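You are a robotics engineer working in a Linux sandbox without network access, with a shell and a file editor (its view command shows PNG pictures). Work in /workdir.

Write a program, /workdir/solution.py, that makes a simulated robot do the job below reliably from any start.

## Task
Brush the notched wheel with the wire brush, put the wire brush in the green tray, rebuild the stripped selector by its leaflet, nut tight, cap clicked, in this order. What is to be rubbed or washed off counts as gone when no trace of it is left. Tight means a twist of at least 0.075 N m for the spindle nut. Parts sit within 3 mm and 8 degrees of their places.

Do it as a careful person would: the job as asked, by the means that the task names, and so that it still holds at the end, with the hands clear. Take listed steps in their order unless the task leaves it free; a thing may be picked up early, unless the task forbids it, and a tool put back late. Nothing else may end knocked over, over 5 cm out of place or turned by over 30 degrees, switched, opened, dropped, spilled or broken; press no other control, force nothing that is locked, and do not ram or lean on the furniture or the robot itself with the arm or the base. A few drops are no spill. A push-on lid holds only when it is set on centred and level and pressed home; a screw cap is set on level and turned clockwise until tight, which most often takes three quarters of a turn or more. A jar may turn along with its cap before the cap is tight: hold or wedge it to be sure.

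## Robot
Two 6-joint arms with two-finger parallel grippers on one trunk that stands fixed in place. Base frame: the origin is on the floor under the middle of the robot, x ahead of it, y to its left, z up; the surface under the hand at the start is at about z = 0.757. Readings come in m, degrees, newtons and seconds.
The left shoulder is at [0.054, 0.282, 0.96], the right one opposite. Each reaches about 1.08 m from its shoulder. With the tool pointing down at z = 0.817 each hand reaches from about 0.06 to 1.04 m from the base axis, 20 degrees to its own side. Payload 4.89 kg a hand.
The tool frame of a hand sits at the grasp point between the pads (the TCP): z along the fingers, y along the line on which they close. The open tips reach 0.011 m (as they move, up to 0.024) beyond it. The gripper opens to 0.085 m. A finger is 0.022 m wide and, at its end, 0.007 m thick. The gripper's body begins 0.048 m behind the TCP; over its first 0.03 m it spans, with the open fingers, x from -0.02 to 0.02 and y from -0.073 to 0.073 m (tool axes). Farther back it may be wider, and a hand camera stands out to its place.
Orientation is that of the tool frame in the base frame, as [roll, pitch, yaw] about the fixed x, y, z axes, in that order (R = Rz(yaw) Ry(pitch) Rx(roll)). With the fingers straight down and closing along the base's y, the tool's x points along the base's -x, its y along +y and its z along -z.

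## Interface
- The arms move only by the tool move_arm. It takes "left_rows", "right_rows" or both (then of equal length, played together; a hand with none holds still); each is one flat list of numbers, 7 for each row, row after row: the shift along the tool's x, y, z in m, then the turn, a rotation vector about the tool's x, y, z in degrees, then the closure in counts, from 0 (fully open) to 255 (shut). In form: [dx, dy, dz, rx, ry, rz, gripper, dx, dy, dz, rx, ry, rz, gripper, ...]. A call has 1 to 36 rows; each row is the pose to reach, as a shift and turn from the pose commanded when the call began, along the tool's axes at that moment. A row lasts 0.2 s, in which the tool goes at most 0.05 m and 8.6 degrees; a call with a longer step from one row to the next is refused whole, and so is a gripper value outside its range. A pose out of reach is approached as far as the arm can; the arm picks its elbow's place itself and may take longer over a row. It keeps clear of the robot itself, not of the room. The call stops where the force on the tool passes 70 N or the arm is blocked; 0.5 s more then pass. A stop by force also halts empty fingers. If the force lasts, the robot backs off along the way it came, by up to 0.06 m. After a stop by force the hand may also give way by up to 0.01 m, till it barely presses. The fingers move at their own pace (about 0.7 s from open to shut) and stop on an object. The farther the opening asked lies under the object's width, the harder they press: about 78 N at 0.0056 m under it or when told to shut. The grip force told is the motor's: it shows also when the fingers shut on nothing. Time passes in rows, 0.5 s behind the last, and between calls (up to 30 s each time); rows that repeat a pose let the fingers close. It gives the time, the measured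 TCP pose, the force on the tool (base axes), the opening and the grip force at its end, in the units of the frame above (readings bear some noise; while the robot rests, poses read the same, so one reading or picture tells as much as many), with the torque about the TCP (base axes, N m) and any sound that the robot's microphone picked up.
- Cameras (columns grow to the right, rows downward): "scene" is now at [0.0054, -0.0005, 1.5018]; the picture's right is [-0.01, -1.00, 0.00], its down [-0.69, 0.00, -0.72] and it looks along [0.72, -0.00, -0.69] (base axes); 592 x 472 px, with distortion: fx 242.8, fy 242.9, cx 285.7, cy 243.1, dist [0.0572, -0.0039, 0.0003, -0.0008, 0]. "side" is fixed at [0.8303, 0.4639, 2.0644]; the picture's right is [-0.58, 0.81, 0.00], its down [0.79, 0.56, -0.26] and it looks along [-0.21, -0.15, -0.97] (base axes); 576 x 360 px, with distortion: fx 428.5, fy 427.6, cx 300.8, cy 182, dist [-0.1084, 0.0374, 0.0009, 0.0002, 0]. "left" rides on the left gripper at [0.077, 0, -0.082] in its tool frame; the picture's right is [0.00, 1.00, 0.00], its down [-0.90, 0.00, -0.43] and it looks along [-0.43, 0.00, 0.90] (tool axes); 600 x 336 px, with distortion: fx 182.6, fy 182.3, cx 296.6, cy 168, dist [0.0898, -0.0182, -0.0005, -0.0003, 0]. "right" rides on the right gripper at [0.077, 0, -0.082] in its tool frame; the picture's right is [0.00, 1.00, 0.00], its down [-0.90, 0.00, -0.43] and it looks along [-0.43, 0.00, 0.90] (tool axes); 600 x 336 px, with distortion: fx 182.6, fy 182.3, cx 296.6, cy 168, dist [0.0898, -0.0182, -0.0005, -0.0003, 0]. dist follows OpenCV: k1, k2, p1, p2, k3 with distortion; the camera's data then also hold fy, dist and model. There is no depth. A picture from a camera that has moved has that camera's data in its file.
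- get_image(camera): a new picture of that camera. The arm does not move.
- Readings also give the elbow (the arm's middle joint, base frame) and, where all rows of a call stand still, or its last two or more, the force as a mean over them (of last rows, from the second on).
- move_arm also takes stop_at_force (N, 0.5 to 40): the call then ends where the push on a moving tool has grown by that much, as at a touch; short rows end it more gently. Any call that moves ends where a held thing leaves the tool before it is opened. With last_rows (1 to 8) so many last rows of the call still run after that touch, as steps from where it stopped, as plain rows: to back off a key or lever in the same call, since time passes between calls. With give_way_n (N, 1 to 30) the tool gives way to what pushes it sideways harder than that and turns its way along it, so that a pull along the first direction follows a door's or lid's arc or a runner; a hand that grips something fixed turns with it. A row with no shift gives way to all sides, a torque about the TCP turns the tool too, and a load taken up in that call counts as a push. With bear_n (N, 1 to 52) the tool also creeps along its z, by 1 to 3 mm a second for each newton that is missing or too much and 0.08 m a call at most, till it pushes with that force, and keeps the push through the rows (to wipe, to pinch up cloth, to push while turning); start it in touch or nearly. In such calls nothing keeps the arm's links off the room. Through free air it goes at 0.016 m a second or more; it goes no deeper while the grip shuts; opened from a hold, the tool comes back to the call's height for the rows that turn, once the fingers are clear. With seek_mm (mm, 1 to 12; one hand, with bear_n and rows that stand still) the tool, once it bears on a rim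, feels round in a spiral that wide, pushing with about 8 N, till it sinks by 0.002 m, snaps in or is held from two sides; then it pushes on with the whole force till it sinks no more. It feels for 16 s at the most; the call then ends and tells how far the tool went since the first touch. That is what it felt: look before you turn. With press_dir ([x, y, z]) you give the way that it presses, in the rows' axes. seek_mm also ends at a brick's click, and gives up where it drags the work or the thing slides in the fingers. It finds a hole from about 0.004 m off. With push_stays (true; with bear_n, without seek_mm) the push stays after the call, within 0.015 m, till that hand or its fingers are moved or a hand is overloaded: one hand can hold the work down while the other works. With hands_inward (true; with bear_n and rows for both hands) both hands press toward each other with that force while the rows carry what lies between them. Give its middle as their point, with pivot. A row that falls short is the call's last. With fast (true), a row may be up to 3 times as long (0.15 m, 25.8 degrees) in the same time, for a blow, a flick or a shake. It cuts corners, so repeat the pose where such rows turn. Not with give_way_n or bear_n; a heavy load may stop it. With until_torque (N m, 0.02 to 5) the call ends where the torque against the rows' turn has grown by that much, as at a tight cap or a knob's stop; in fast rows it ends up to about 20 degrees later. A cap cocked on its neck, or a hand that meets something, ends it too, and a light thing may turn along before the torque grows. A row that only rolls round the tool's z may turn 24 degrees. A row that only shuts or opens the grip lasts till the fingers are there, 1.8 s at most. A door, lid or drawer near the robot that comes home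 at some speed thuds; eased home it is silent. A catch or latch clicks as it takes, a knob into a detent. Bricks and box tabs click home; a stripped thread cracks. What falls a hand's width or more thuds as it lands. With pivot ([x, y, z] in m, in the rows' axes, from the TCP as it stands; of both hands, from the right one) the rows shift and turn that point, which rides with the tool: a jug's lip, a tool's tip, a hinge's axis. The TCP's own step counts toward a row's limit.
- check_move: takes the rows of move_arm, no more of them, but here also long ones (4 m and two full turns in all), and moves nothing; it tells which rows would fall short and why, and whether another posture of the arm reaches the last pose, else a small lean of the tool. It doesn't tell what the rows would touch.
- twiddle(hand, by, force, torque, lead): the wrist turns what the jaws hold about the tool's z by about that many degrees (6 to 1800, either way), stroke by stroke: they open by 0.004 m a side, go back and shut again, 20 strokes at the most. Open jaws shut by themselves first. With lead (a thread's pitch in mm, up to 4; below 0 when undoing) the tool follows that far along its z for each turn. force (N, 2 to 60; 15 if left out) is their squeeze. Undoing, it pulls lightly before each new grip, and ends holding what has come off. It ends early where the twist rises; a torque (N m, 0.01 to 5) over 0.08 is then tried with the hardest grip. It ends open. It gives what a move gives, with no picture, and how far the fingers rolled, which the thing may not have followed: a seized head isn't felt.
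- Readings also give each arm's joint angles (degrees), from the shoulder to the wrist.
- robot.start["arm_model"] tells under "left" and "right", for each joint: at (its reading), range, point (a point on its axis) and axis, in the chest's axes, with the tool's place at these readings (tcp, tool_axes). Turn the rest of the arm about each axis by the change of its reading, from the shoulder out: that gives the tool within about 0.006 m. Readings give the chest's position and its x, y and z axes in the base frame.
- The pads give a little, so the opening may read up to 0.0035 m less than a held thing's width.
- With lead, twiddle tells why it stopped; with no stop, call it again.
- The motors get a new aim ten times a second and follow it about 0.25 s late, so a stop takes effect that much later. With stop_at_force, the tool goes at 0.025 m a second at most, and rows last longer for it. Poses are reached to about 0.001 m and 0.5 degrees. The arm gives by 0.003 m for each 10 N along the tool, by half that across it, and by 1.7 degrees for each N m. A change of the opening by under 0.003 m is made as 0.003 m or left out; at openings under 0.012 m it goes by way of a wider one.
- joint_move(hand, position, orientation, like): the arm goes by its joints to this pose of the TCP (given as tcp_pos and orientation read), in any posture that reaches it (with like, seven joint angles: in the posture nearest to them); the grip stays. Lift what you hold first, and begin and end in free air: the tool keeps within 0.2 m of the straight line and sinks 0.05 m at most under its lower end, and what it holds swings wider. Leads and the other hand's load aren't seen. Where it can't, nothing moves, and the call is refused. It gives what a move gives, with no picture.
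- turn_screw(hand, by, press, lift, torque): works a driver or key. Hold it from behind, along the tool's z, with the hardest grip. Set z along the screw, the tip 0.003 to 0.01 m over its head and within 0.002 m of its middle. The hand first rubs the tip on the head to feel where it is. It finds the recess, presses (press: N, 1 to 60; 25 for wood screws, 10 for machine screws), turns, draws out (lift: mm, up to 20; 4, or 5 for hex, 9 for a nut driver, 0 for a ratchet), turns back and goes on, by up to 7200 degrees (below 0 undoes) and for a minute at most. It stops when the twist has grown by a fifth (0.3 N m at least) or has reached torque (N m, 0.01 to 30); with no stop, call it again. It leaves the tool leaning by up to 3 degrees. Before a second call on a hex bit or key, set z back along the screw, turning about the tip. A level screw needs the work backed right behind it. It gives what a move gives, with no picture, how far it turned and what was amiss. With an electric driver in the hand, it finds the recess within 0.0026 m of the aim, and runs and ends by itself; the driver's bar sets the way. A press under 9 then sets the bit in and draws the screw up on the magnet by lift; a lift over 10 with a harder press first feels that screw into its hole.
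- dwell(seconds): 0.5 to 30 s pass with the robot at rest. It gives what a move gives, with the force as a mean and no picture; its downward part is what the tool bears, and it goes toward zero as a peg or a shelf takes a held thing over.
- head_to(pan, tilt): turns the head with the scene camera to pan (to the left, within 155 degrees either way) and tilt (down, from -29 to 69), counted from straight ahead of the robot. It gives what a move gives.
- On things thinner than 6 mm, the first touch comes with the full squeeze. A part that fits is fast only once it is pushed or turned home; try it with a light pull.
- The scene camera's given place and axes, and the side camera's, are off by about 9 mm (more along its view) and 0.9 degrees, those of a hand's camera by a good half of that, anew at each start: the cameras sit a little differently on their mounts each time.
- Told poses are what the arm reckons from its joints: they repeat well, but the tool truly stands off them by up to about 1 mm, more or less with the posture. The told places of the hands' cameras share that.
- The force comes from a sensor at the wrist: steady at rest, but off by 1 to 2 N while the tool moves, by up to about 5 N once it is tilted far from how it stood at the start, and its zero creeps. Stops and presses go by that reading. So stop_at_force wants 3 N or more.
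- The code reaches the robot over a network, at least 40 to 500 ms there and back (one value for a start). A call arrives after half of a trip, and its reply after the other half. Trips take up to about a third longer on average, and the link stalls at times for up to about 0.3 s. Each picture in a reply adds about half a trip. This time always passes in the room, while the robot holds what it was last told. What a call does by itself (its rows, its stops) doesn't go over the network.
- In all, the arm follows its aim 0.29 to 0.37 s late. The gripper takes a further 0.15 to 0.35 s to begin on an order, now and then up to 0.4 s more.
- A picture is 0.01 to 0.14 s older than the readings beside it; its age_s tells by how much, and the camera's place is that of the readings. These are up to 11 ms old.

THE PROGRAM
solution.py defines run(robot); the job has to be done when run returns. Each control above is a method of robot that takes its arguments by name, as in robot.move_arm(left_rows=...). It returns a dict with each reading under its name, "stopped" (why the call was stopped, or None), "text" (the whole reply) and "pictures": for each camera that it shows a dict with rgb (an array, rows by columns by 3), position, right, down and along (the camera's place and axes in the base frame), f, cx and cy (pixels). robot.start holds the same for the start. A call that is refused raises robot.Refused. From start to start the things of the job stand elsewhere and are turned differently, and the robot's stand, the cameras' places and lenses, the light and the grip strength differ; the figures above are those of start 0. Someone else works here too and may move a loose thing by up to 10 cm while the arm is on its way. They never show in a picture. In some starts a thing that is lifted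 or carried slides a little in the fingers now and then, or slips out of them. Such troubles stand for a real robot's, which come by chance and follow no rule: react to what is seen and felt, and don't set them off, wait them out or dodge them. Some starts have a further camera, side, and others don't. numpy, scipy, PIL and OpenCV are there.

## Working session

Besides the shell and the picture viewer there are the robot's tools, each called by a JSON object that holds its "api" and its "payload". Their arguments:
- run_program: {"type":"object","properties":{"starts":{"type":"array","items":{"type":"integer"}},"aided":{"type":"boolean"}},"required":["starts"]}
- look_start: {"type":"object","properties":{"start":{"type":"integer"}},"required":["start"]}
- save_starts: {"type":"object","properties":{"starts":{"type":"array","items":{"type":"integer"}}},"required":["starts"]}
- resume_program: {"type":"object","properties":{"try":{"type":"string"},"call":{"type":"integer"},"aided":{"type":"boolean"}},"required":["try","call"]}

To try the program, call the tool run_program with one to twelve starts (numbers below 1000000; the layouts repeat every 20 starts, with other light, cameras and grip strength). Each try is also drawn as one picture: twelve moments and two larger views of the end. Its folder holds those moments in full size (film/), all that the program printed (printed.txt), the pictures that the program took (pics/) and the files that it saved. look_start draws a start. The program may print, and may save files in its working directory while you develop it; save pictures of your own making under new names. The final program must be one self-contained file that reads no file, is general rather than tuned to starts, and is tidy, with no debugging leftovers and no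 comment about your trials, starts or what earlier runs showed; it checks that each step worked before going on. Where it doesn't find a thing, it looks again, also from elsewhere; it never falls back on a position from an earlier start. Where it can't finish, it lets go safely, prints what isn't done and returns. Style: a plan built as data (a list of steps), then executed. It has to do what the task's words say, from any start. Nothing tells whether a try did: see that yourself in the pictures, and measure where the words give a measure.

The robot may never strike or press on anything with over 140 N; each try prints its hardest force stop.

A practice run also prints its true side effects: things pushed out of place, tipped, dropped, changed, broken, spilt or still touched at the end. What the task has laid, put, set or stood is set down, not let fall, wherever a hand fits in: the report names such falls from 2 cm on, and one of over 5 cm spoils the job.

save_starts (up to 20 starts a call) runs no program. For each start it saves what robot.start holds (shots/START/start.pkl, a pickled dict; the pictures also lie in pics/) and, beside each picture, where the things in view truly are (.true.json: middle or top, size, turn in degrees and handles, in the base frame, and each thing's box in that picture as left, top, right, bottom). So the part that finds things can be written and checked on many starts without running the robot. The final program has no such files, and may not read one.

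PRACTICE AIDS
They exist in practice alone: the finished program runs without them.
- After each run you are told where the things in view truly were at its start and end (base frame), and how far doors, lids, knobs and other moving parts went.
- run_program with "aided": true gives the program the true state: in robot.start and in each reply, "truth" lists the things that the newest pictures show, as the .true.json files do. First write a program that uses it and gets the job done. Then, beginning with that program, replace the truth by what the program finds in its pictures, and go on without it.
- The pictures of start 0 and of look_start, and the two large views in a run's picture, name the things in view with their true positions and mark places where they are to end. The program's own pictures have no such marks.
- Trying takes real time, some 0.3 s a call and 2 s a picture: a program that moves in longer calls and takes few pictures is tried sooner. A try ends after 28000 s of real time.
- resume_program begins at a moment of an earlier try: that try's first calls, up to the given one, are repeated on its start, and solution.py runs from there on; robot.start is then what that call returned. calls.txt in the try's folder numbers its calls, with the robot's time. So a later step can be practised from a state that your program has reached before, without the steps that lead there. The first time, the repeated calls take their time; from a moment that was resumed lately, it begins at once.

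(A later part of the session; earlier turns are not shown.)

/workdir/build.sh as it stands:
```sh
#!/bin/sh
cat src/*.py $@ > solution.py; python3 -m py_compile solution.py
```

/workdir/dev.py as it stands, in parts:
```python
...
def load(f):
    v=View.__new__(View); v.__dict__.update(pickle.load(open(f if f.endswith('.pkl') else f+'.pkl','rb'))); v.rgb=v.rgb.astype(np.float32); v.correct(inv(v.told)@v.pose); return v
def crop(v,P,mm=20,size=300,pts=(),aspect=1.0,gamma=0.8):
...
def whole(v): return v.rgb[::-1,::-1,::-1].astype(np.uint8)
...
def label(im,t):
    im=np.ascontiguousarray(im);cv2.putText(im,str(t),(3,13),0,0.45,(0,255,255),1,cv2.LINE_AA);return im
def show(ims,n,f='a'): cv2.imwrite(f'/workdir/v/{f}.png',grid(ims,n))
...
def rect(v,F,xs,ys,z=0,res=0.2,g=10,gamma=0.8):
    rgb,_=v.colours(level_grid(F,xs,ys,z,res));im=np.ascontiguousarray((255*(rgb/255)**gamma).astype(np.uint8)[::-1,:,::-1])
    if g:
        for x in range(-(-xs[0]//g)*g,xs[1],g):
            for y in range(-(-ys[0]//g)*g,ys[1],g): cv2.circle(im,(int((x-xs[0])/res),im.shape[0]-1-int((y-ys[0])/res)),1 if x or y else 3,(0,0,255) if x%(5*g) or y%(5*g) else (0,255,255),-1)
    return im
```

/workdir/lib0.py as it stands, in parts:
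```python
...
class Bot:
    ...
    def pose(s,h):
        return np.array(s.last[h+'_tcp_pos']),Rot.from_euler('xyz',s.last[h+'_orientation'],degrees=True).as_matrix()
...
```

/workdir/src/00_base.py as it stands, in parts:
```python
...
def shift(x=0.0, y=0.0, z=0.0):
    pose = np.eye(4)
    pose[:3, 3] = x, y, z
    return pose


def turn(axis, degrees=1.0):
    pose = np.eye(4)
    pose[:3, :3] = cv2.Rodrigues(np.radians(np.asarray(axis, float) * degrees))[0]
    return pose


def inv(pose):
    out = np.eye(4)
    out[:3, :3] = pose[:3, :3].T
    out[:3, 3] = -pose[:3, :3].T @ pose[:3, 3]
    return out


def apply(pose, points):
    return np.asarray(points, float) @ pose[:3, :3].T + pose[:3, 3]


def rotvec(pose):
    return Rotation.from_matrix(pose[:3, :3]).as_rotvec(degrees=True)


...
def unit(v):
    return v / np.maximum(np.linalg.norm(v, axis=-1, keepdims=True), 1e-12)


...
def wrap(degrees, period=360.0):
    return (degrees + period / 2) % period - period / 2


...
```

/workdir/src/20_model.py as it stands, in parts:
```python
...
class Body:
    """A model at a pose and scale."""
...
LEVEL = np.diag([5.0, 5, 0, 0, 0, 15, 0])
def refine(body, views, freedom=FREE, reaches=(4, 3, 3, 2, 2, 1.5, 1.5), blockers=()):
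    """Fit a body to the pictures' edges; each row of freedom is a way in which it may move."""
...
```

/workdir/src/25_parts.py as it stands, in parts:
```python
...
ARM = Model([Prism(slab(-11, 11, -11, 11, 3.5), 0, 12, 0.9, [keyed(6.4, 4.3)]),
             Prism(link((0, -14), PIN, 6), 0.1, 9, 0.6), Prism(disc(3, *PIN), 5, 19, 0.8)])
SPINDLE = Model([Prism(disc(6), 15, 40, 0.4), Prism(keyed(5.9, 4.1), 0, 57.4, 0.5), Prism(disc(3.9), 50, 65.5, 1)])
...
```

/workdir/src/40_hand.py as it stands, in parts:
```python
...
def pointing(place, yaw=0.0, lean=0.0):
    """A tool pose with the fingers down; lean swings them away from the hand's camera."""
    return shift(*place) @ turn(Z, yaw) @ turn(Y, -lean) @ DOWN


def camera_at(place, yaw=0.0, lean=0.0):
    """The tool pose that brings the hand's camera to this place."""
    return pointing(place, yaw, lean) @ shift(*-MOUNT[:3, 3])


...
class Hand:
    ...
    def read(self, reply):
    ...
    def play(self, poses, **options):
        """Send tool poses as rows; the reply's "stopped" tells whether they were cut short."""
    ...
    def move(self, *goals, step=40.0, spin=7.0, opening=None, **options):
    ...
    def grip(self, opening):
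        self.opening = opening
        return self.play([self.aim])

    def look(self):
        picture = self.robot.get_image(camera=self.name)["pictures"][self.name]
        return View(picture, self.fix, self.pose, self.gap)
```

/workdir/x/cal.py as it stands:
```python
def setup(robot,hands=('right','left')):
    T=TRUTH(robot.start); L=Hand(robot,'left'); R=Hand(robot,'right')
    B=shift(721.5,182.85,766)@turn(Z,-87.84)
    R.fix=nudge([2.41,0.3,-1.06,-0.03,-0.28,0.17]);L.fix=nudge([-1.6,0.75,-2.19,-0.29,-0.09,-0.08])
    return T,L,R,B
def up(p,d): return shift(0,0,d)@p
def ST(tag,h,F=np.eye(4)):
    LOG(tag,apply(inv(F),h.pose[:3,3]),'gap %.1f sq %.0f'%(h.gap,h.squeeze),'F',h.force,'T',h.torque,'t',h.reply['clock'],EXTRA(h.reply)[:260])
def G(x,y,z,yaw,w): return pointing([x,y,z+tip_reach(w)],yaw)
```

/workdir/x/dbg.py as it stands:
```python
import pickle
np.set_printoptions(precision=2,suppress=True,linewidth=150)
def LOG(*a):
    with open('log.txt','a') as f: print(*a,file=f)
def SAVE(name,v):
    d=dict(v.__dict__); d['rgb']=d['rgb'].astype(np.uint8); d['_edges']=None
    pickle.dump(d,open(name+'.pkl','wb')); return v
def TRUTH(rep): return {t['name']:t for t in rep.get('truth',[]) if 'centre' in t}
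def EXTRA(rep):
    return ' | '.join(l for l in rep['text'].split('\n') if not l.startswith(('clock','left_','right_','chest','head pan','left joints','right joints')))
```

View /workdir/v/a.png

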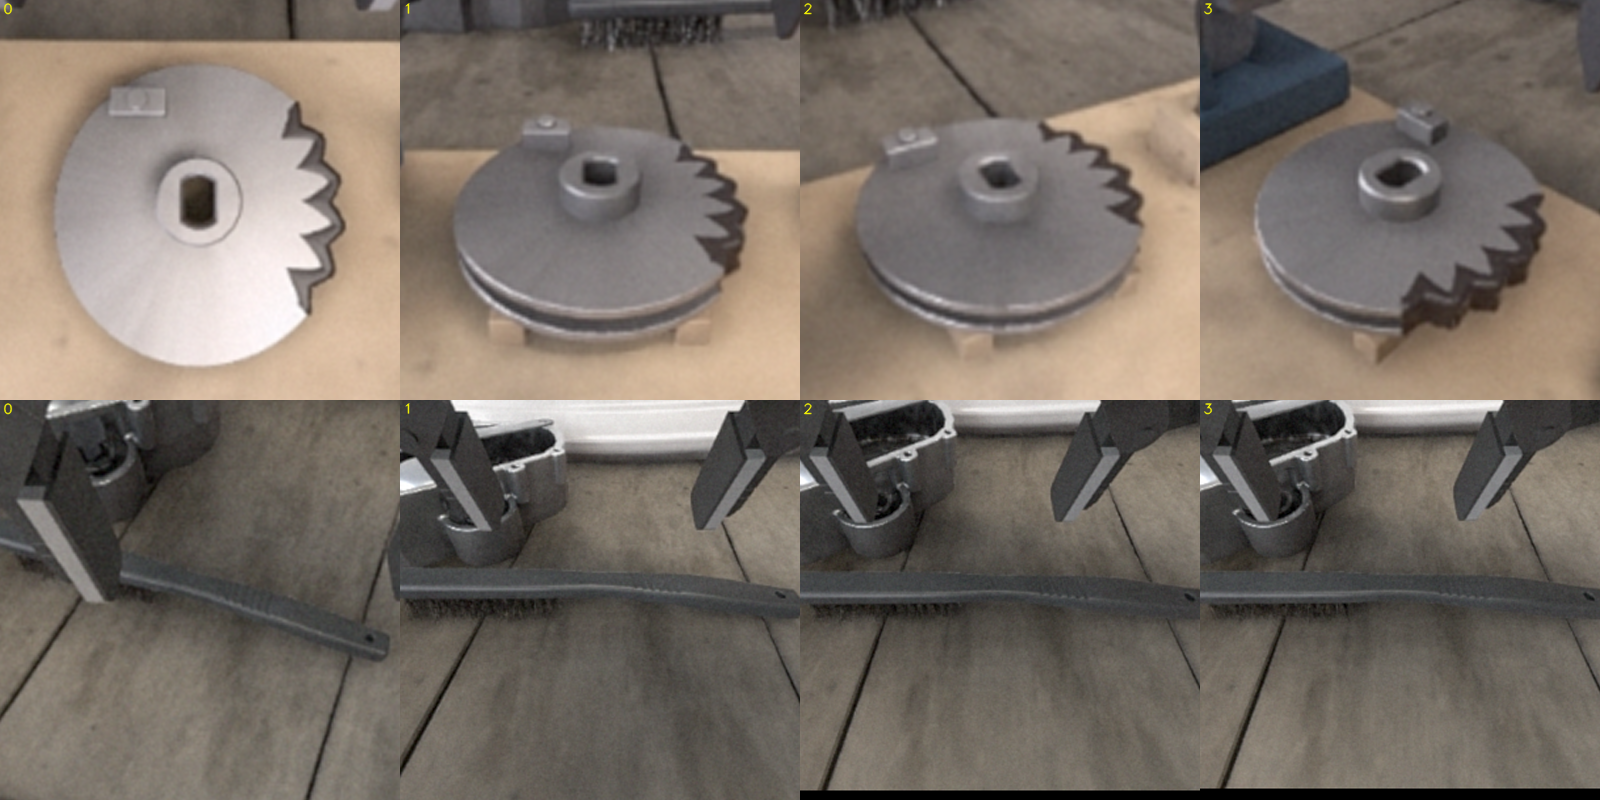

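```bash
cd /workdir && cat > x/e3.py <<'E'
def TP(robot,name):
    t=TRUTH(robot.get_image(camera='scene'))[name]; LOG(name,t['centre'],t['yaw'],t['tilt'],t['foot_top_z'],{k:v for k,v in t.items() if k not in('centre','yaw','tilt','foot_top_z','name','box','size')})
    return shift(t['centre'][0]*1000,t['centre'][1]*1000,t['foot_top_z'][0]*1000)@turn(Z,t['yaw'])
def run(robot):
    T,L,R,B=setup(robot)
    W=shift(729.9,52.6,774)@turn(Z,92.2); gw=G(0,0,11,162,22)
    Br=shift(933.4,-44.1,757)@turn(Z,98.5); gb=pointing([-15,0,8],0,20)@shift(0,0,-24.4)
    R.move(pointing([600,-350,1000],0)); rel=shift(0,0,22)@turn(X,-9)@shift(0,0,-22)@gb; g=Br@rel
    R.move(up(g,120),up(g,40),opening=40);R.move(g,step=10);R.grip(0);ST('brush',R);R.move(up(g,120),step=20)
    g=shift(480,-230,757)@turn(Z,90)@rel
    R.move(up(g,140),up(g,8));R.move(up(g,0.5),step=3);R.grip(45);R.move(up(g,60))
    Br=TP(robot,'wire brush'); gb=G(60,0,12,0,18); g=Br@gb
    R.move(up(g,50));R.move(g,step=10);R.grip(0);ST('brush',R);R.move(up(g,100),step=20)
    g=W@gw
    L.move(up(g,150),up(g,30),opening=30);L.move(g,step=10);L.grip(0);L.move(up(g,110),step=20)
    W2=shift(480,0,757)@turn(Z,90)
    L.move(up(W2@gw,130),up(W2@gw,8));L.move(up(W2@gw,0),step=3);L.grip(32);L.move(up(W2@gw,130),pointing([500,300,1000],-30))
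    def see(n,W):
        R.move(up(R.aim,40),W@shift(-60,0,40)@shift(-10,0,0)@gb@shift(-20,0,0));SAVE(n,R.look())
    def br(W,s,z,x=-31,y=0): return W@shift(x,y,z)@turn(Z,-90)@shift(-s,0,0)@gb
    R.move(br(W2,0,80),br(W2,0,40));SAVE('c0',R.look())
    for k,f in enumerate((5,12)):
        R.move(br(W2,70,40),br(W2,70,15));R.move(br(W2,70,2),step=1.5,stop_at_force=4);ST('touch',R,W2)
        for _ in range(2):
            z=apply(inv(W2),R.pose[:3,3])[2]-gb[2,3]
            R.play([br(W2,70+22*np.sin(i*np.pi/3),z) for i in range(1,37)],bear_n=f);ST('rub',R,W2)
        R.move(br(W2,70,40),br(W2,0,40,-50));SAVE(f'c{k+1}',R.look());W2=TP(robot,'notched wheel')
    R.move(up(R.aim,100),pointing([500,-300,1000],0))
    g=W2@gw
    L.move(up(g,150),up(g,30),opening=30);L.move(g,step=10);L.grip(0);L.move(up(g,150),step=20);ST('wheel',L)
    W3=shift(650,0,920)@turn(Z,-45)@turn(Y,-90)@turn(Z,180)
    L.move(W3@gw);ST('wheel',L);LOG(inv(W3@gw)@L.pose)
    F=shift(*apply(W3,[-38.5,0,5]))@turn(Z,45)
    def bf(s,z,y=0): return F@shift(-s,y,z)@gb
    R.move(bf(0,40,-100),bf(0,30,-25));SAVE('f0',R.look())
    for k,f in enumerate((5,10)):
        R.move(bf(70,30),bf(70,8));R.move(bf(70,-8),step=1.5,stop_at_force=4);ST('touch',R,F)
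        for _ in range(2):
            z=apply(inv(F),R.pose[:3,3])[2]-gb[2,3]
            R.play([bf(70+22*np.sin(i*np.pi/3),z) for i in range(1,37)],bear_n=f);ST('rub',R,F)
        R.move(bf(70,30),bf(0,30,-25));SAVE(f'f{k+1}',R.look());TP(robot,'notched wheel')
E
./build.sh x/dbg.py x/cal.py x/e3.py
```

```text
(no output)
```

{"api": "run_program", "payload": {"starts": [0], "aided": true}}

```text
start 0: the program ran to its end; ended at 159 s after 60 calls; force stops 0; side effects: wire brush is still touched; picture: runs/012_start0/film.png
truly, at the start (base frame, m): wire brush middle [0.933, -0.044, 0.772], turned 99.0 degrees; notched wheel middle [0.73, 0.054, 0.783], turned 92.0 degrees; green tray top [0.682, -0.328, 0.761], turned -81.0 degrees; shift arm middle [0.591, 0.217, 0.776], turned 29.0 degrees; selector spindle middle [0.74, -0.026, 0.799], turned -88.0 degrees; lever spring middle [0.659, 0.444, 0.773], turned 132.0 degrees; detent lever middle [0.75, 0.412, 0.772], turned -177.0 degrees; brass shoe middle [0.598, 0.114, 0.771], turned 14.0 degrees; cable adjuster middle [0.63, -0.026, 0.772], turned 2.0 degrees; cable adjuster middle [0.632, -0.09, 0.772], turned 2.0 degrees; spindle nut middle [0.658, 0.345, 0.771], turned 174.0 degrees; black pivot cap middle [0.731, 0.367, 0.771], turned 23.0 degrees; selector housing middle [0.723, 0.183, 0.811], turned -88.0 degrees; selector parts board middle [0.677, 0.171, 0.771], turned -88.0 degrees; green tray middle [0.682, -0.328, 0.764], turned -81.0 degrees; selector wheel middle [0.936, 0.402, 0.803], turned to 0.0 degrees (shut -36.0, open 36.0)
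truly, at the end (base frame, m): wire brush middle [0.599, -0.042, 0.955], turned 45.0 degrees; notched wheel middle [0.475, 0.098, 0.766], turned 92.0 degrees; green tray top [0.682, -0.328, 0.761], turned -81.0 degrees; shift arm middle [0.591, 0.217, 0.776], turned 29.0 degrees; selector spindle middle [0.74, -0.026, 0.799], turned -88.0 degrees; lever spring middle [0.659, 0.444, 0.773], turned 132.0 degrees; detent lever middle [0.75, 0.412, 0.772], turned -177.0 degrees; brass shoe middle [0.598, 0.114, 0.771], turned 14.0 degrees; cable adjuster middle [0.63, -0.026, 0.772], turned 2.0 degrees; cable adjuster middle [0.632, -0.09, 0.772], turned 2.0 degrees; spindle nut middle [0.658, 0.345, 0.771], turned 174.0 degrees; black pivot cap middle [0.731, 0.367, 0.771], turned 23.0 degrees; selector parts board middle [0.677, 0.171, 0.771], turned -88.0 degrees; selector housing middle [0.723, 0.183, 0.811], turned -88.0 degrees; green tray middle [0.682, -0.328, 0.764], turned -81.0 degrees; domed hub cap middle [1.004, 0.093, 0.795], turned -88.0 degrees
truly, parts that move: selector wheel turns from -36 (shut) to 36 (open) degrees: 0 at the start, 0 to 0 on the way, 0 at the end
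```

```bash
cd /workdir && cut -c1-150 runs/012_start0/log.txt; cat > t.py <<'E'
from dev import *
show([label(whole(load(f'runs/012_start0/{n}'))[40:300,100:500],n) for n in 'c0 c1 c2 f0 f1 f2'.split()],3)
E
python3 t.py
```

```text
brush [935.4 -66.8 787.7] gap 18.7 sq 78 F [1.5 0.  1.6] T [-0.04  0.18  0.06] t 9.7 
wire brush [0.481, -0.23, 0.772] 90.0 0 [0.757, 0.787] {}
brush [ 480.8 -170.   792.8] gap 18.0 sq 78 F [-0.1  1.1  1.1] T [-0.15  0.   -0.01] t 25.5 
touch [-30.9   9.8  45.2] gap 18.0 sq 78 F [0.7 0.5 1.2] T [-0.1   0.06 -0.01] t 53.8 stopped in row 6 (right hand): the force on the tool changed by 
rub [-31.1   8.8  45.3] gap 18.0 sq 78 F [ 2.8 -0.2  5.2] T [ 0.11  0.21 -0.06] t 61.8 
rub [-31.2   9.1  45.3] gap 18.0 sq 78 F [2.  0.2 3.2] T [ 0.03  0.13 -0.03] t 69.7 
notched wheel [0.481, 0.001, 0.766] 90.0 0 [0.757, 0.775] {}
touch [-30.5   9.8  46.9] gap 18.0 sq 77 F [0.4 0.3 0.7] T [-0.06  0.   -0.01] t 74.8 stopped in row 6 (right hand): the force on the tool changed by 
rub [-30.6   9.2  47.2] gap 18.0 sq 78 F [4.1 0.7 9.2] T [ 0.07  0.24 -0.06] t 82.7 
rub [-30.7   9.8  47. ] gap 18.0 sq 78 F [ 2.   0.9 11.6] T [-0.01  0.32 -0.03] t 90.7 
notched wheel [0.48, 0.001, 0.766] 90.0 0 [0.757, 0.775] {}
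wheel [480.2   1.9 942.8] gap 0.0 sq 61 F [ 0.5  0.1 -0.2] T [-0.01  0.06 -0.02] t 104.2 
wheel [623.2  25.6 921.2] gap 0.0 sq 61 F [-0.3  2.1  2.2] T [ 0.29  0.21 -0.15] t 108.2 the left forearm leant on something, up to 27 N | stops so fa
[[ 1.   -0.01  0.02 -1.4 ]
 [ 0.01  1.   -0.01 -0.44]
 [-0.02  0.01  1.   -1.77]
 [ 0.    0.    0.    1.  ]]
touch [-9.55 -0.4  29.  ] gap 18.0 sq 78 F [ 0.4 -0.2 -0.4] T [ 0.02  0.04 -0.01] t 116.7 the left forearm leant on something, up to 17 N | stops so f
rub [-8.2  -0.05 -2.9 ] gap 18.0 sq 78 F [5.7 2.3 3.9] T [ 0.    0.03 -0.08] t 124.7 the left forearm leant on something, up to 52 N | hardest press o
rub [-14.71  -0.33 -17.2 ] gap 18.0 sq 78 F [ -6.5 -11.    3.1] T [-0.11  0.21  0.1 ] t 132.6 the left forearm leant on something, up to 42 N | hardes
notched wheel [0.475, 0.098, 0.766] 92.0 0 [0.757, 0.775] {}
touch [-9.97  0.02 28.  ] gap 18.0 sq 78 F [ 0.3 -0.3 -0.2] T [ 0.03  0.03 -0.02] t 140.8 the left forearm leant on something, up to 14 N | hardest pr
rub [-13.65  -0.4  -27.  ] gap 18.0 sq 78 F [-10.8 -13.9   6.4] T [-0.02  0.3   0.32] t 148.7 the left forearm leant on something, up to 54 N | hardes
rub [-11.46  -0.05 -49.9 ] gap 18.0 sq 78 F [-17.9 -18.8   7.5] T [ 0.33 -0.13  0.43] t 156.7 the left forearm leant on something, up to 47 N | hardes
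notched wheel [0.475, 0.098, 0.766] 92.0 0 [0.757, 0.775] {}
```

View /workdir/v/a.png

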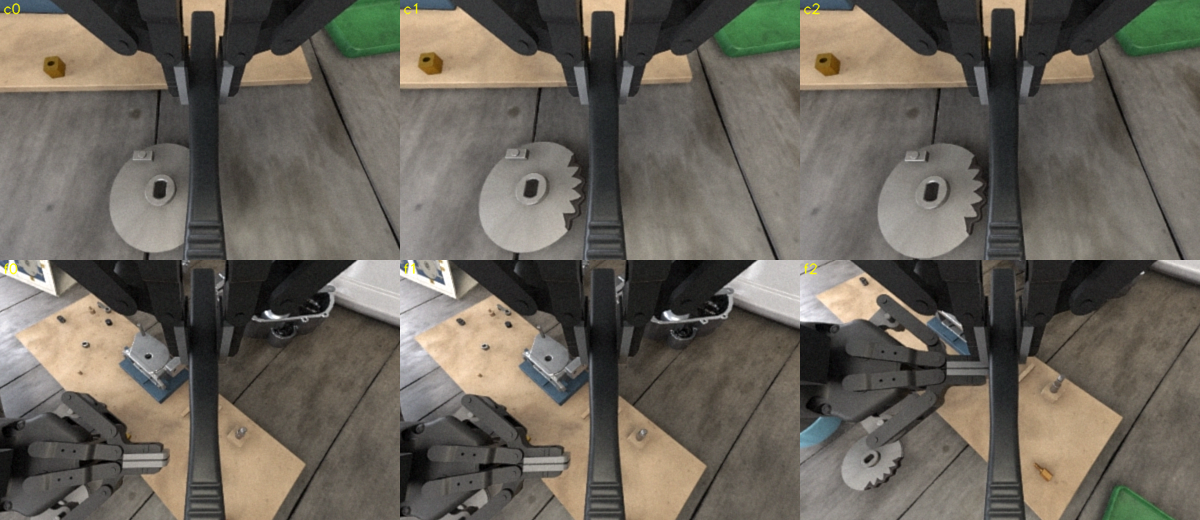

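View /workdir/runs/012_start0/film.png

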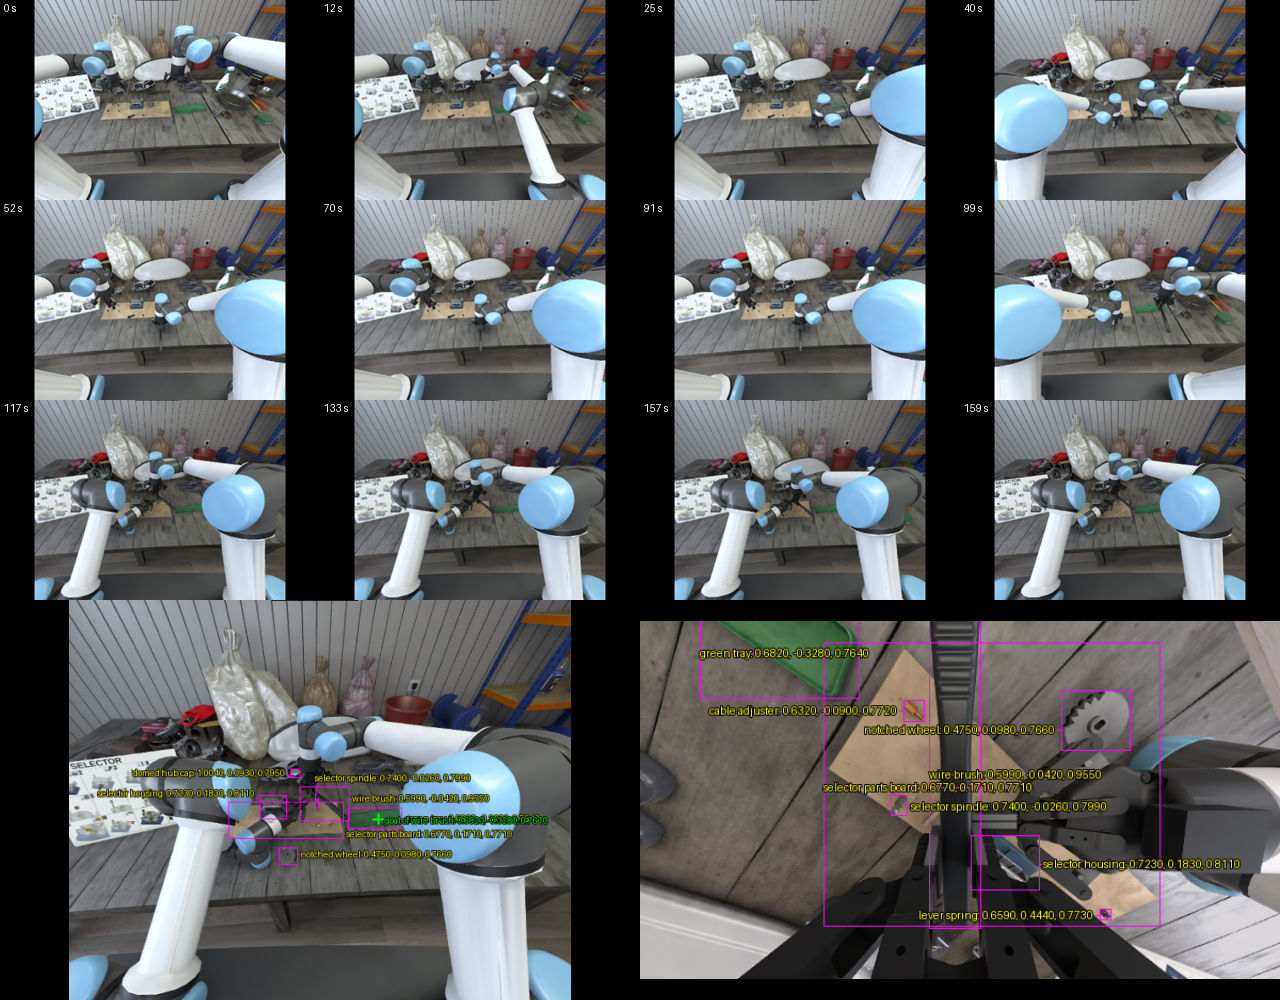

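```bash
cd /workdir && sed -n 30,46p runs/012_start0/calls.txt | cut -c1-120; cat > t.py <<'E'
from dev import *
W2=shift(480,1,757)@turn(Z,90)
show([label(rect(load(f'runs/012_start0/{n}'),W2,(-50,45),(-45,45),10,0.2,0),n) for n in 'c1 c2'.split()],3)
E
python3 t.py
```

```text
30 71.2 s get_image
31 71.5 s get_image
32 72.9 s move_arm
33 74.8 s move_arm
34 82.7 s move_arm
35 90.7 s move_arm
36 92.0 s move_arm
37 92.2 s get_image
38 92.4 s get_image
39 95.2 s move_arm
40 99.2 s move_arm
41 100.5 s move_arm
42 101.9 s move_arm
43 104.2 s move_arm
44 108.2 s move_arm
45 111.4 s move_arm
46 111.5 s get_image
```

View /workdir/v/a.png

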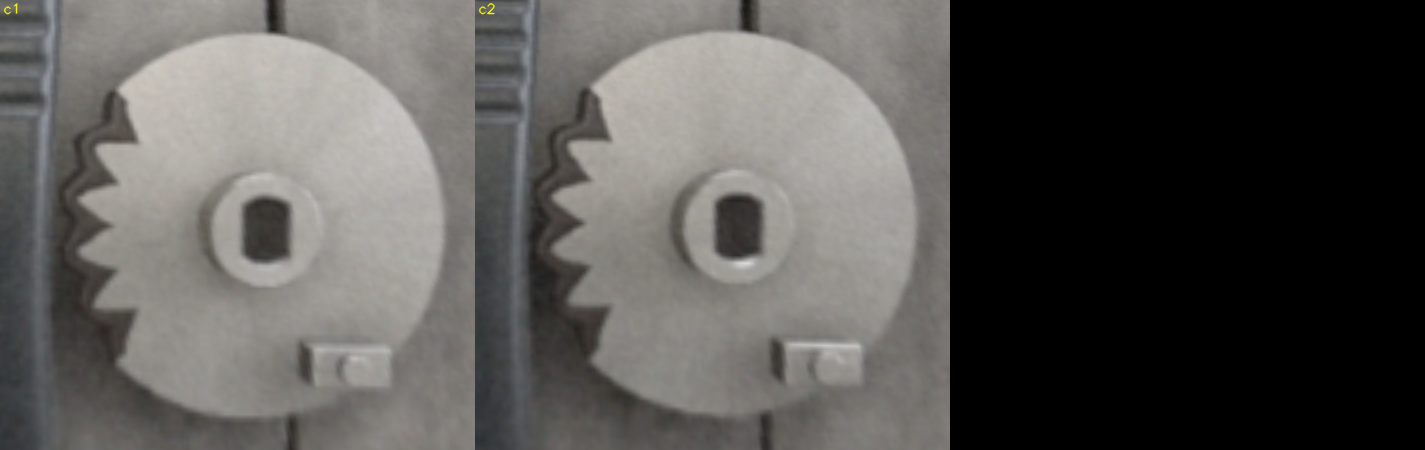

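```bash
cd /workdir && sed -n 1,3p x/e3.py >> x/cal.py && sed -i 's/^def setup(robot,hands=(.right.,.left.)):/def setup(robot):\n    robot.start.setdefault("arm_model",{"left":{"point":[[.06,.42,0]]},"right":{"point":[[.06,-.42,0]]}})/' x/cal.py && cat > x/e4.py <<'E'
def run(robot):
    LOG(list(robot.start))
    T,L,R,B=setup(robot); R.opening=0
    gw=G(0,0,11,162,22); gb=G(60,0,12,0,18)
    g=shift(475,98,757)@turn(Z,92)@gw
    L.move(up(g,150),up(g,30),opening=30);L.move(g,step=10);L.grip(0);L.move(up(g,250),step=20);ST('wheel',L)
    if L.gap<15: return
    W3=shift(680,0,1020)@turn(Z,-45)@turn(Y,-90)@turn(Z,180)
    L.move(W3@gw);ST('wheel',L);LOG(inv(W3@gw)@L.pose)
    F=shift(*apply(W3,[-38.5,0,5]))@turn(Z,45)
    def bf(s,z,y=0): return F@shift(-s,y,z)@gb
    R.move(bf(0,60,-100),bf(0,30,-25));SAVE('f0',R.look())
    for k,f in enumerate((5,10)):
        R.move(bf(70,30),bf(70,8));R.move(bf(70,-8),step=1.5,stop_at_force=4);ST('touch',R,F)
        for _ in range(2):
            z=apply(inv(F),R.pose[:3,3])[2]-gb[2,3]
            R.play([bf(70+22*np.sin(i*np.pi/3),z) for i in range(1,37)],bear_n=f);ST('rub',R,F)
        R.move(bf(70,30),bf(0,30,-25));SAVE(f'f{k+1}',R.look());SAVE(f'l{k+1}',L.look())
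E
./build.sh x/dbg.py x/cal.py x/e4.py
```

```text
(no output)
```

{"api": "resume_program", "payload": {"try": "012_start0", "call": 43, "aided": true}}

```text
start 0: the program ran to its end; ended at 164 s after 21 calls; force stops 0; side effects: wire brush is still touched; gs wheel is still touched; picture: runs/013_start0/film.png
truly, at the start (base frame, m): wire brush middle [0.933, -0.044, 0.772], turned 99.0 degrees; notched wheel middle [0.73, 0.054, 0.783], turned 92.0 degrees; green tray top [0.682, -0.328, 0.761], turned -81.0 degrees; shift arm middle [0.591, 0.217, 0.776], turned 29.0 degrees; selector spindle middle [0.74, -0.026, 0.799], turned -88.0 degrees; lever spring middle [0.659, 0.444, 0.773], turned 132.0 degrees; detent lever middle [0.75, 0.412, 0.772], turned -177.0 degrees; brass shoe middle [0.598, 0.114, 0.771], turned 14.0 degrees; cable adjuster middle [0.63, -0.026, 0.772], turned 2.0 degrees; cable adjuster middle [0.632, -0.09, 0.772], turned 2.0 degrees; spindle nut middle [0.658, 0.345, 0.771], turned 174.0 degrees; black pivot cap middle [0.731, 0.367, 0.771], turned 23.0 degrees; selector housing middle [0.723, 0.183, 0.811], turned -88.0 degrees; selector parts board middle [0.677, 0.171, 0.771], turned -88.0 degrees; green tray middle [0.682, -0.328, 0.764], turned -81.0 degrees; selector wheel middle [0.936, 0.402, 0.803], turned to 0.0 degrees (shut -36.0, open 36.0)
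truly, at the end (base frame, m): wire brush middle [0.693, -0.015, 1.096], turned 45.0 degrees; notched wheel middle [0.674, 0.008, 1.019], turned 107.0 degrees; green tray top [0.682, -0.328, 0.761], turned -81.0 degrees; shift arm middle [0.591, 0.217, 0.776], turned 29.0 degrees; selector spindle middle [0.74, -0.026, 0.799], turned -88.0 degrees; lever spring middle [0.659, 0.444, 0.773], turned 132.0 degrees; detent lever middle [0.75, 0.412, 0.772], turned -177.0 degrees; brass shoe middle [0.598, 0.114, 0.771], turned 14.0 degrees; cable adjuster middle [0.63, -0.026, 0.772], turned 2.0 degrees; cable adjuster middle [0.632, -0.09, 0.772], turned 2.0 degrees; spindle nut middle [0.658, 0.345, 0.771], turned 174.0 degrees; black pivot cap middle [0.731, 0.367, 0.771], turned 23.0 degrees; selector housing middle [0.723, 0.183, 0.811], turned -88.0 degrees; selector parts board middle [0.677, 0.171, 0.771], turned -88.0 degrees; domed hub cap middle [1.004, 0.093, 0.795], turned -88.0 degrees; green tray middle [0.682, -0.328, 0.764], turned -81.0 degrees
truly, parts that move: selector wheel turns from -36 (shut) to 36 (open) degrees: 0 at the start, 0 to 0 on the way, 0 at the end
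```

```bash
cd /workdir && cut -c1-330 runs/013_start0/log.txt|head -1;  cut -c1-150 runs/013_start0/log.txt|tail -n +2; cat > t.py <<'E'
from dev import *
show([label(crop(load(f'runs/013_start0/{n}'),[677,3,1035],55,400),n) for n in 'f0 f1 f2 l2'.split()],4)
E
python3 t.py
```

```text
['stopped', 'text', 'clock', 'left_tcp_pos', 'left_orientation', 'left_wrist_force', 'left_torque', 'left_finger_gap', 'left_finger_force', 'left_joint angles', 'left_elbow', 'right_tcp_pos', 'right_orientation', 'right_wrist_force', 'right_torque', 'right_finger_gap', 'right_finger_force', 'right_joint angles', 'right_elbow', "
wheel [ 474.4   98.  1042.4] gap 22.0 sq 77 F [ 0.3  0.  -2.4] T [ 0.    0.02 -0.01] t 112.6 
wheel [ 655.5   25.  1021. ] gap 22.0 sq 78 F [-0.3  2.4 -0.5] T [ 0.35  0.27 -0.2 ] t 116.3 
[[ 1.   -0.01 -0.   -0.84]
 [ 0.01  1.    0.    0.65]
 [ 0.   -0.    1.    0.28]
 [ 0.    0.    0.    1.  ]]
touch [-9.4  -0.12 36.2 ] gap 18.0 sq 78 F [ 0.1 -0.2  0.9] T [ 0.03  0.01 -0.03] t 123.8 stopped in row 9 (right hand): the force on the tool changed
rub [-9.9  -0.47 35.2 ] gap 18.0 sq 77 F [1.1 0.8 4. ] T [ 0.03 -0.02 -0.05] t 131.8 
rub [-10.82  -0.55  35.3 ] gap 18.0 sq 78 F [0.6 0.9 4. ] T [-0.07  0.06 -0.02] t 139.8 
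touch [-9.69 -0.4  34.5 ] gap 18.0 sq 78 F [0.2 0.2 0.8] T [-0.06 -0.01  0.  ] t 146.2 stopped in row 10 (right hand): the force on the tool changed b
rub [-9.26  0.16 32.6 ] gap 18.0 sq 78 F [3.1 1.5 8.8] T [-0.03  0.03 -0.03] t 154.2 
rub [-9.62  0.37 32.7 ] gap 18.0 sq 78 F [3.  1.4 8.9] T [ 0.13  0.05 -0.03] t 162.1 
```

View /workdir/v/a.png

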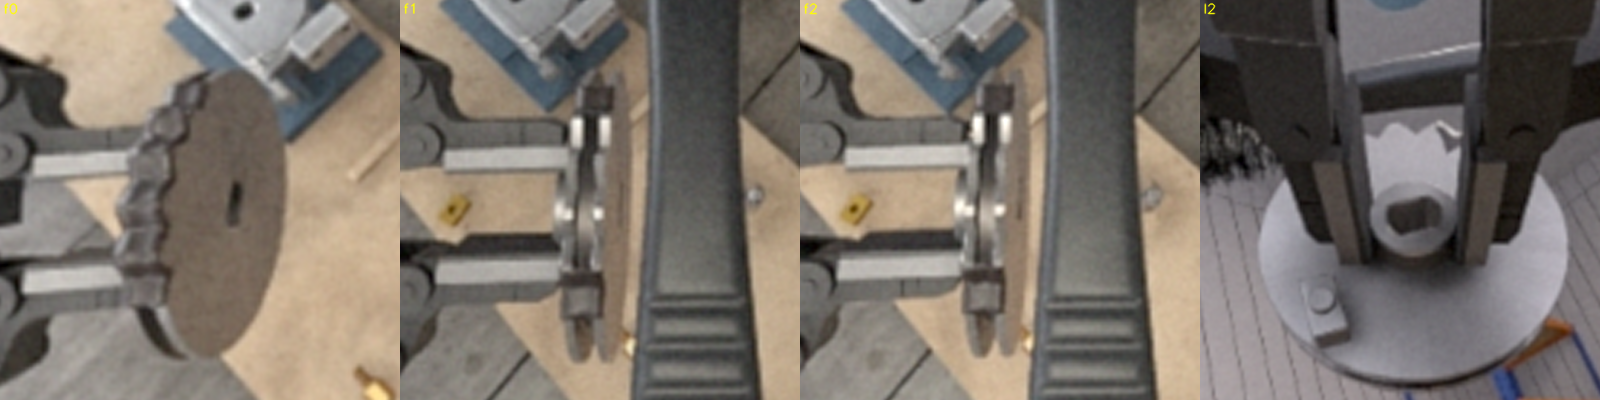

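```bash
cd /workdir
cat > x/e5.py <<'E'
def run(robot):
    T,L,R,B=setup(robot)
    P=pointing([560,60,950],90,-45); L.move(P,opening=12)
    def cam(eye,at,upv):
        z=unit(np.subtract(at,eye)); x=unit(np.cross(upv,z)); C=np.eye(4); C[:3,:3]=np.c_[x,np.cross(z,x),z]; C[:3,3]=eye; return C
    C=P@shift(190,0,-10)@turn(Y,-90)@turn(Z,90)@shift(-77,0,82)
    if apply(C,[77,0,0])[0]>C[0,3]: C=P@shift(190,0,-10)@turn(Y,-90)@turn(Z,-90)@shift(-77,0,82)
    R.move(C);ST('R',R)
    for g in (12,30,85):
        L.grip(g);v=R.look();v.other=L.pose;SAVE(f'g{g}',v)
    R.move(pointing([500,-300,1000]))
    L.move(pointing([600,200,950],0))
    for ax in (X,Y,Z):
        out=[]
        for i in range(10):
            rep=L.read(robot.move_arm(left_rows=[*(ax*0.0003*(1 if i<6 else -1)),0,0,0,0]));out.append(L.pose[:3,3].copy())
        LOG(np.array(out).T)
    LOG(rep['text'])
E
./build.sh x/dbg.py x/cal.py x/e5.py
```

```text
(no output)
```

{"api": "run_program", "payload": {"starts": [0], "aided": true}}

```text
start 0: the program ran to its end; ended at 45 s after 40 calls; force stops 0; side effects: none; picture: runs/014_start0/film.png
truly, at the start (base frame, m): wire brush middle [0.933, -0.044, 0.772], turned 99.0 degrees; notched wheel middle [0.73, 0.054, 0.783], turned 92.0 degrees; green tray top [0.682, -0.328, 0.761], turned -81.0 degrees; shift arm middle [0.591, 0.217, 0.776], turned 29.0 degrees; selector spindle middle [0.74, -0.026, 0.799], turned -88.0 degrees; lever spring middle [0.659, 0.444, 0.773], turned 132.0 degrees; detent lever middle [0.75, 0.412, 0.772], turned -177.0 degrees; brass shoe middle [0.598, 0.114, 0.771], turned 14.0 degrees; cable adjuster middle [0.63, -0.026, 0.772], turned 2.0 degrees; cable adjuster middle [0.632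, -0.09, 0.772], turned 2.0 degrees; spindle nut middle [0.658, 0.345, 0.771], turned 174.0 degrees; black pivot cap middle [0.731, 0.367, 0.771], turned 23.0 degrees; selector housing middle [0.723, 0.183, 0.811], turned -88.0 degrees; selector parts board middle [0.677, 0.171, 0.771], turned -88.0 degrees; green tray middle [0.682, -0.328, 0.764], turned -81.0 degrees; selector wheel middle [0.936, 0.402, 0.803], turned to 0.0 degrees (shut -36.0, open 36.0)
truly, at the end (base frame, m): wire brush middle [0.933, -0.044, 0.772], turned 99.0 degrees; notched wheel middle [0.73, 0.054, 0.783], turned 92.0 degrees; green tray top [0.682, -0.328, 0.761], turned -81.0 degrees; shift arm middle [0.591, 0.217, 0.776], turned 29.0 degrees; selector spindle middle [0.74, -0.026, 0.799], turned -88.0 degrees; lever spring middle [0.659, 0.444, 0.773], turned 132.0 degrees; detent lever middle [0.75, 0.412, 0.772], turned -177.0 degrees; brass shoe middle [0.598, 0.114, 0.771], turned 14.0 degrees; cable adjuster middle [0.63, -0.026, 0.772], turned 2.0 degrees; cable adjuster middle [0.632, -0.09, 0.772], turned 2.0 degrees; spindle nut middle [0.658, 0.345, 0.771], turned 174.0 degrees; black pivot cap middle [0.731, 0.367, 0.771], turned 23.0 degrees; selector housing middle [0.723, 0.183, 0.811], turned -88.0 degrees; selector parts board middle [0.677, 0.171, 0.771], turned -88.0 degrees; green tray middle [0.682, -0.328, 0.764], turned -81.0 degrees; piston middle [0.615, -0.541, 0.787], turned -58.0 degrees
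truly, parts that move: selector wheel turns from -36 (shut) to 36 (open) degrees: 0 at the start, 0 to 0 on the way, 0 at the end
```

```bash
cd /workdir && cat runs/014_start0/log.txt; cat > t.py <<'E'
from dev import *
ims=[]
for g in (12,30,85):
    v=load(f'runs/014_start0/g{g}')
    F=v.other@turn(Y,90)@turn(Z,90)
    ims.append(rect(v,F,(-80,80),(-30,130),8,0.3,10,0.6))
show(ims,3)
E
python3 t.py
```

```text
R [ 637.5   -8.9 1033.9] gap 85.1 sq 0 F [-0.3 -1.9  1.5] T [ 0.07 -0.1   0.02] t 5.8 
[[599.3 599.2 599.2 599.2 598.3 598.3 598.3 598.3 599.  599. ]
 [199.9 200.  200.  200.  199.6 199.7 199.7 199.7 199.8 199.7]
 [950.4 950.3 950.3 950.4 950.6 950.4 950.5 950.5 950.4 950.5]]
[[599.  599.2 599.2 599.2 599.4 599.3 599.3 599.3 599.1 599.1]
 [199.8 200.8 200.8 200.8 201.8 201.7 201.7 201.8 200.7 200.8]
 [950.5 950.3 950.3 950.3 950.5 950.5 950.5 950.5 950.6 950.6]]
[[599.1 599.3 599.2 599.2 599.3 599.3 599.3 599.3 599.  599. ]
 [200.7 200.8 200.7 200.8 200.7 200.7 200.8 200.7 200.7 200.7]
 [950.6 949.6 949.7 949.7 948.3 948.4 948.4 948.4 949.8 949.7]]
clock: 45.1
left_tcp_pos: [0.599, 0.2007, 0.9497]
left_orientation: [179.9, 0.3, -179.9]
left_wrist_force: [0.5, 0.0, 0.2]
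left_torque: [0.0, 0.07, 0.0]
left_finger_gap: 0.0851
left_finger_force: 0.1
left_joint angles: [8.9, 15.8, 0.0, 101.1, 117.3, 90.2, 9.0]
left_elbow: [0.174, 0.3949, 1.369]
right_tcp_pos: [0.4997, -0.3, 0.9984]
right_orientation: [179.8, 0.2, -180.0]
right_wrist_force: [0.9, 0.3, 0.2]
right_torque: [-0.02, 0.12, -0.01]
right_finger_gap: 0.0851
right_finger_force: 0.0
right_joint angles: [-2.0, -4.1, 0.0, 115.6, 111.7, 89.8, -2.0]
right_elbow: [0.03, -0.412, 1.384]
left joints allow a turn about the tool's z of: [180.0, -160.0]
chest position: [0.0001, -0.0, 0.9599]
chest axes: [[1.0, 0.0, 0.0], [0.0, 1.0, 0.0], [0.0, 0.0, 1.0]]
head pan, tilt: [-0.3, 43.9]
```

View /workdir/v/a.png

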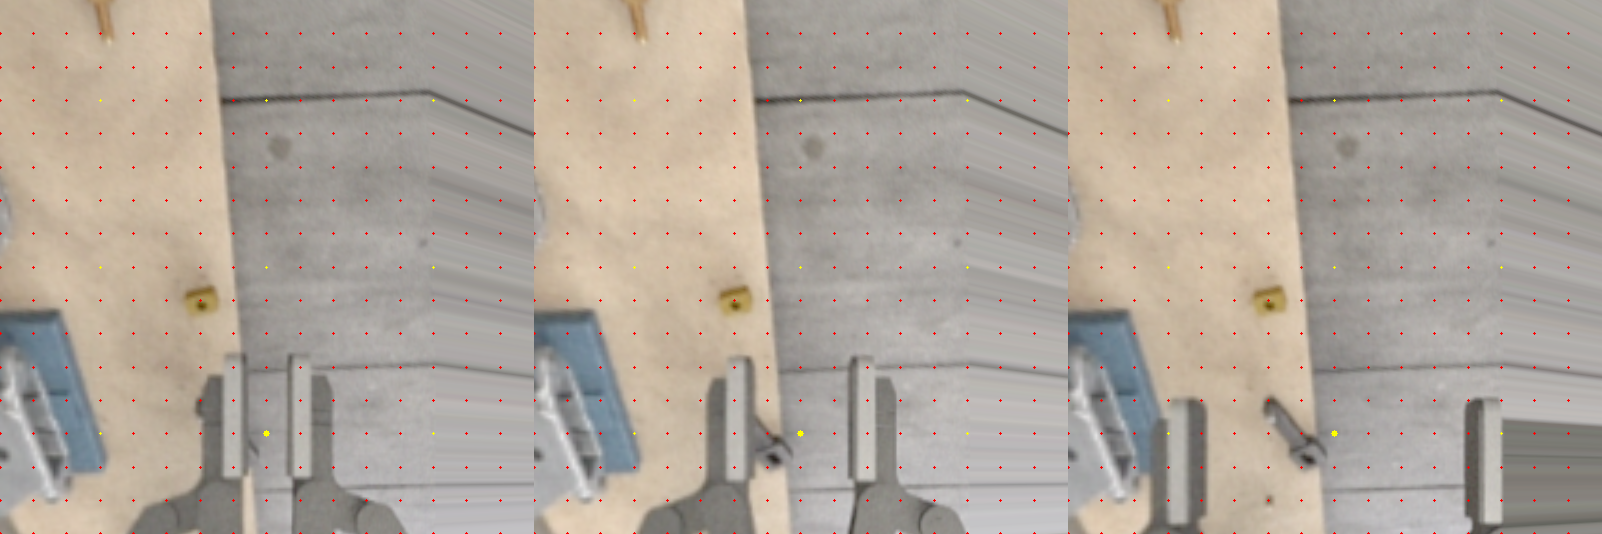

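```bash
cd /workdir
cat >> x/cal.py <<'E'
def fitat(L,name,model,P,free=LEVEL,yaw=0,h=200):
    c=P[:3,3];vs=[]
    for i,d in enumerate(((-70,-50,h),(-70,50,h))):
        L.move(camera_at(c+apply(turn(Z,yaw),d),yaw,0),opening=85);vs.append(SAVE(f'{name}{i}',L.look()))
    b=refine(Body(model,P),vs,free);LOG(name,'fit',(b.pose-P)[:3,3],rotvec(b.pose@inv(P)));return b,vs
def take(L,name,b,vs,g,w,free=LEVEL,lift=120):
    L.move(up(b.pose@g,90),up(b.pose@g,25),opening=w+30);vs.append(SAVE(name+'2',L.look()));b2=refine(b,vs,free);LOG(name,'near',(b2.pose-b.pose)[:3,3],rotvec(b2.pose@inv(b.pose)));b=b2
    L.grip(w+8);L.move(b.pose@g,step=6,stop_at_force=10);ST('at',L,b.pose);L.grip(0);ST('shut',L,b.pose)
    rel=inv(L.pose)@b.pose;rel[1,3]=0;rel[:3,:3]=inv(g)[:3,:3]
    L.move(up(L.aim,25),step=6);L.move(up(L.aim,lift-25));ST('up',L,b.pose);return rel
def inhand(L,name,model,rel):
    v=SAVE(name,L.look());Rt=L.pose[:3,:3]
    for fr in ([np.r_[3*Rt[:,0],0,0,0,0],np.r_[3*Rt[:,1],0,0,0,0],np.r_[3*Rt[:,2],0,0,0,0],np.r_[0,0,0,10*Rt[:,1],0]],[np.r_[3*Rt[:,0],0,0,0,0],np.r_[3*Rt[:,1],0,0,0,0]]):
        b=refine(Body(model,L.pose@rel),[v],np.array(fr));r=inv(L.pose)@b.pose;LOG(name,'inhand',(r-rel)[:3,3],rotvec(r@inv(rel)))
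def PS(tag,L,rel,B):
    p=inv(B)@L.pose@rel;LOG(tag,p[:3,3],rotvec(p),'gap %.1f'%L.gap,'F',L.force,'T',L.torque,'t',L.reply['clock'],EXTRA(L.reply)[:300])
def TB(robot,B,*names):
    for t in robot.get_image(camera='left')['truth']:
        if t['name'].split()[-1] in names and 'size' in t: LOG('  true',t['name'],apply(inv(B),np.array(t['centre'])*1000),'yaw',wrap(t['yaw']+88),'tilt',t['tilt'],np.array(t['foot_top_z'])*1000-766)
E
cat > x/e6.py <<'E'
def run(robot):
    T,L,R,B=setup(robot)
    R.move(pointing([500,-300,1000]));L.move(pointing([600,200,950],0))
    out=[]
    for i in range(10):
        L.read(robot.move_arm(left_rows=[.005,.005,.005,0,0,0,0,.0002,.0002,.0002,0,0,0,0]));out.append(L.pose[:3,3].copy())
    LOG(np.array(out).T)
    b,vs=fitat(L,'arm',ARM,shift(591,217,766)@turn(Z,29)@shift(0,21.6,0))
    g=G(0,-42,1.5,90,12);rel=take(L,'arm',b,vs,g,12,lift=60)
    def at(x,y,z,a=0): return B@shift(x,y,z)@turn(Z,a)@inv(rel)
    L.move(at(0,-60,60),at(0,-40,27));inhand(L,'arm3',ARM,rel)
    L.move(at(0,-36,27));L.move(at(0,-36,20),step=1,stop_at_force=3);PS('floor',L,rel,B)
    z=(inv(B)@L.pose@rel)[2,3]
    L.move(at(0,-36,z+1.5));L.move(at(0,6,z+1.5),step=2,stop_at_force=4);PS('in',L,rel,B);SAVE('arm4',L.look())
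    L.move(at(0,0,z+1.5));L.move(at(0,0,z-3),step=1,stop_at_force=3);PS('down',L,rel,B)
    L.grip(22);L.move(up(L.aim,70),step=15);TB(robot,B,'arm')
    L.move(camera_at(apply(B,[0,0,215]),0,0),opening=85);SAVE('bore',L.look())
    b,vs=fitat(L,'sp',SPINDLE,shift(740,-26,766)@turn(Z,-88),yaw=-60,h=220)
    g=G(0,0,45,0,8.2)@np.eye(4);g=turn(Z,90)@g;rel=take(L,'sp',b,vs,g,8.2,lift=100)
    L.move(at(0,0,100),at(0,0,66));inhand(L,'sp3',SPINDLE,rel)
    L.move(at(0,0,18),step=2,stop_at_force=5);PS('in',L,rel,B);SAVE('sp4',L.look());TB(robot,B,'arm','spindle')
E
./build.sh x/dbg.py x/cal.py x/e6.py
```

```text
(no output)
```

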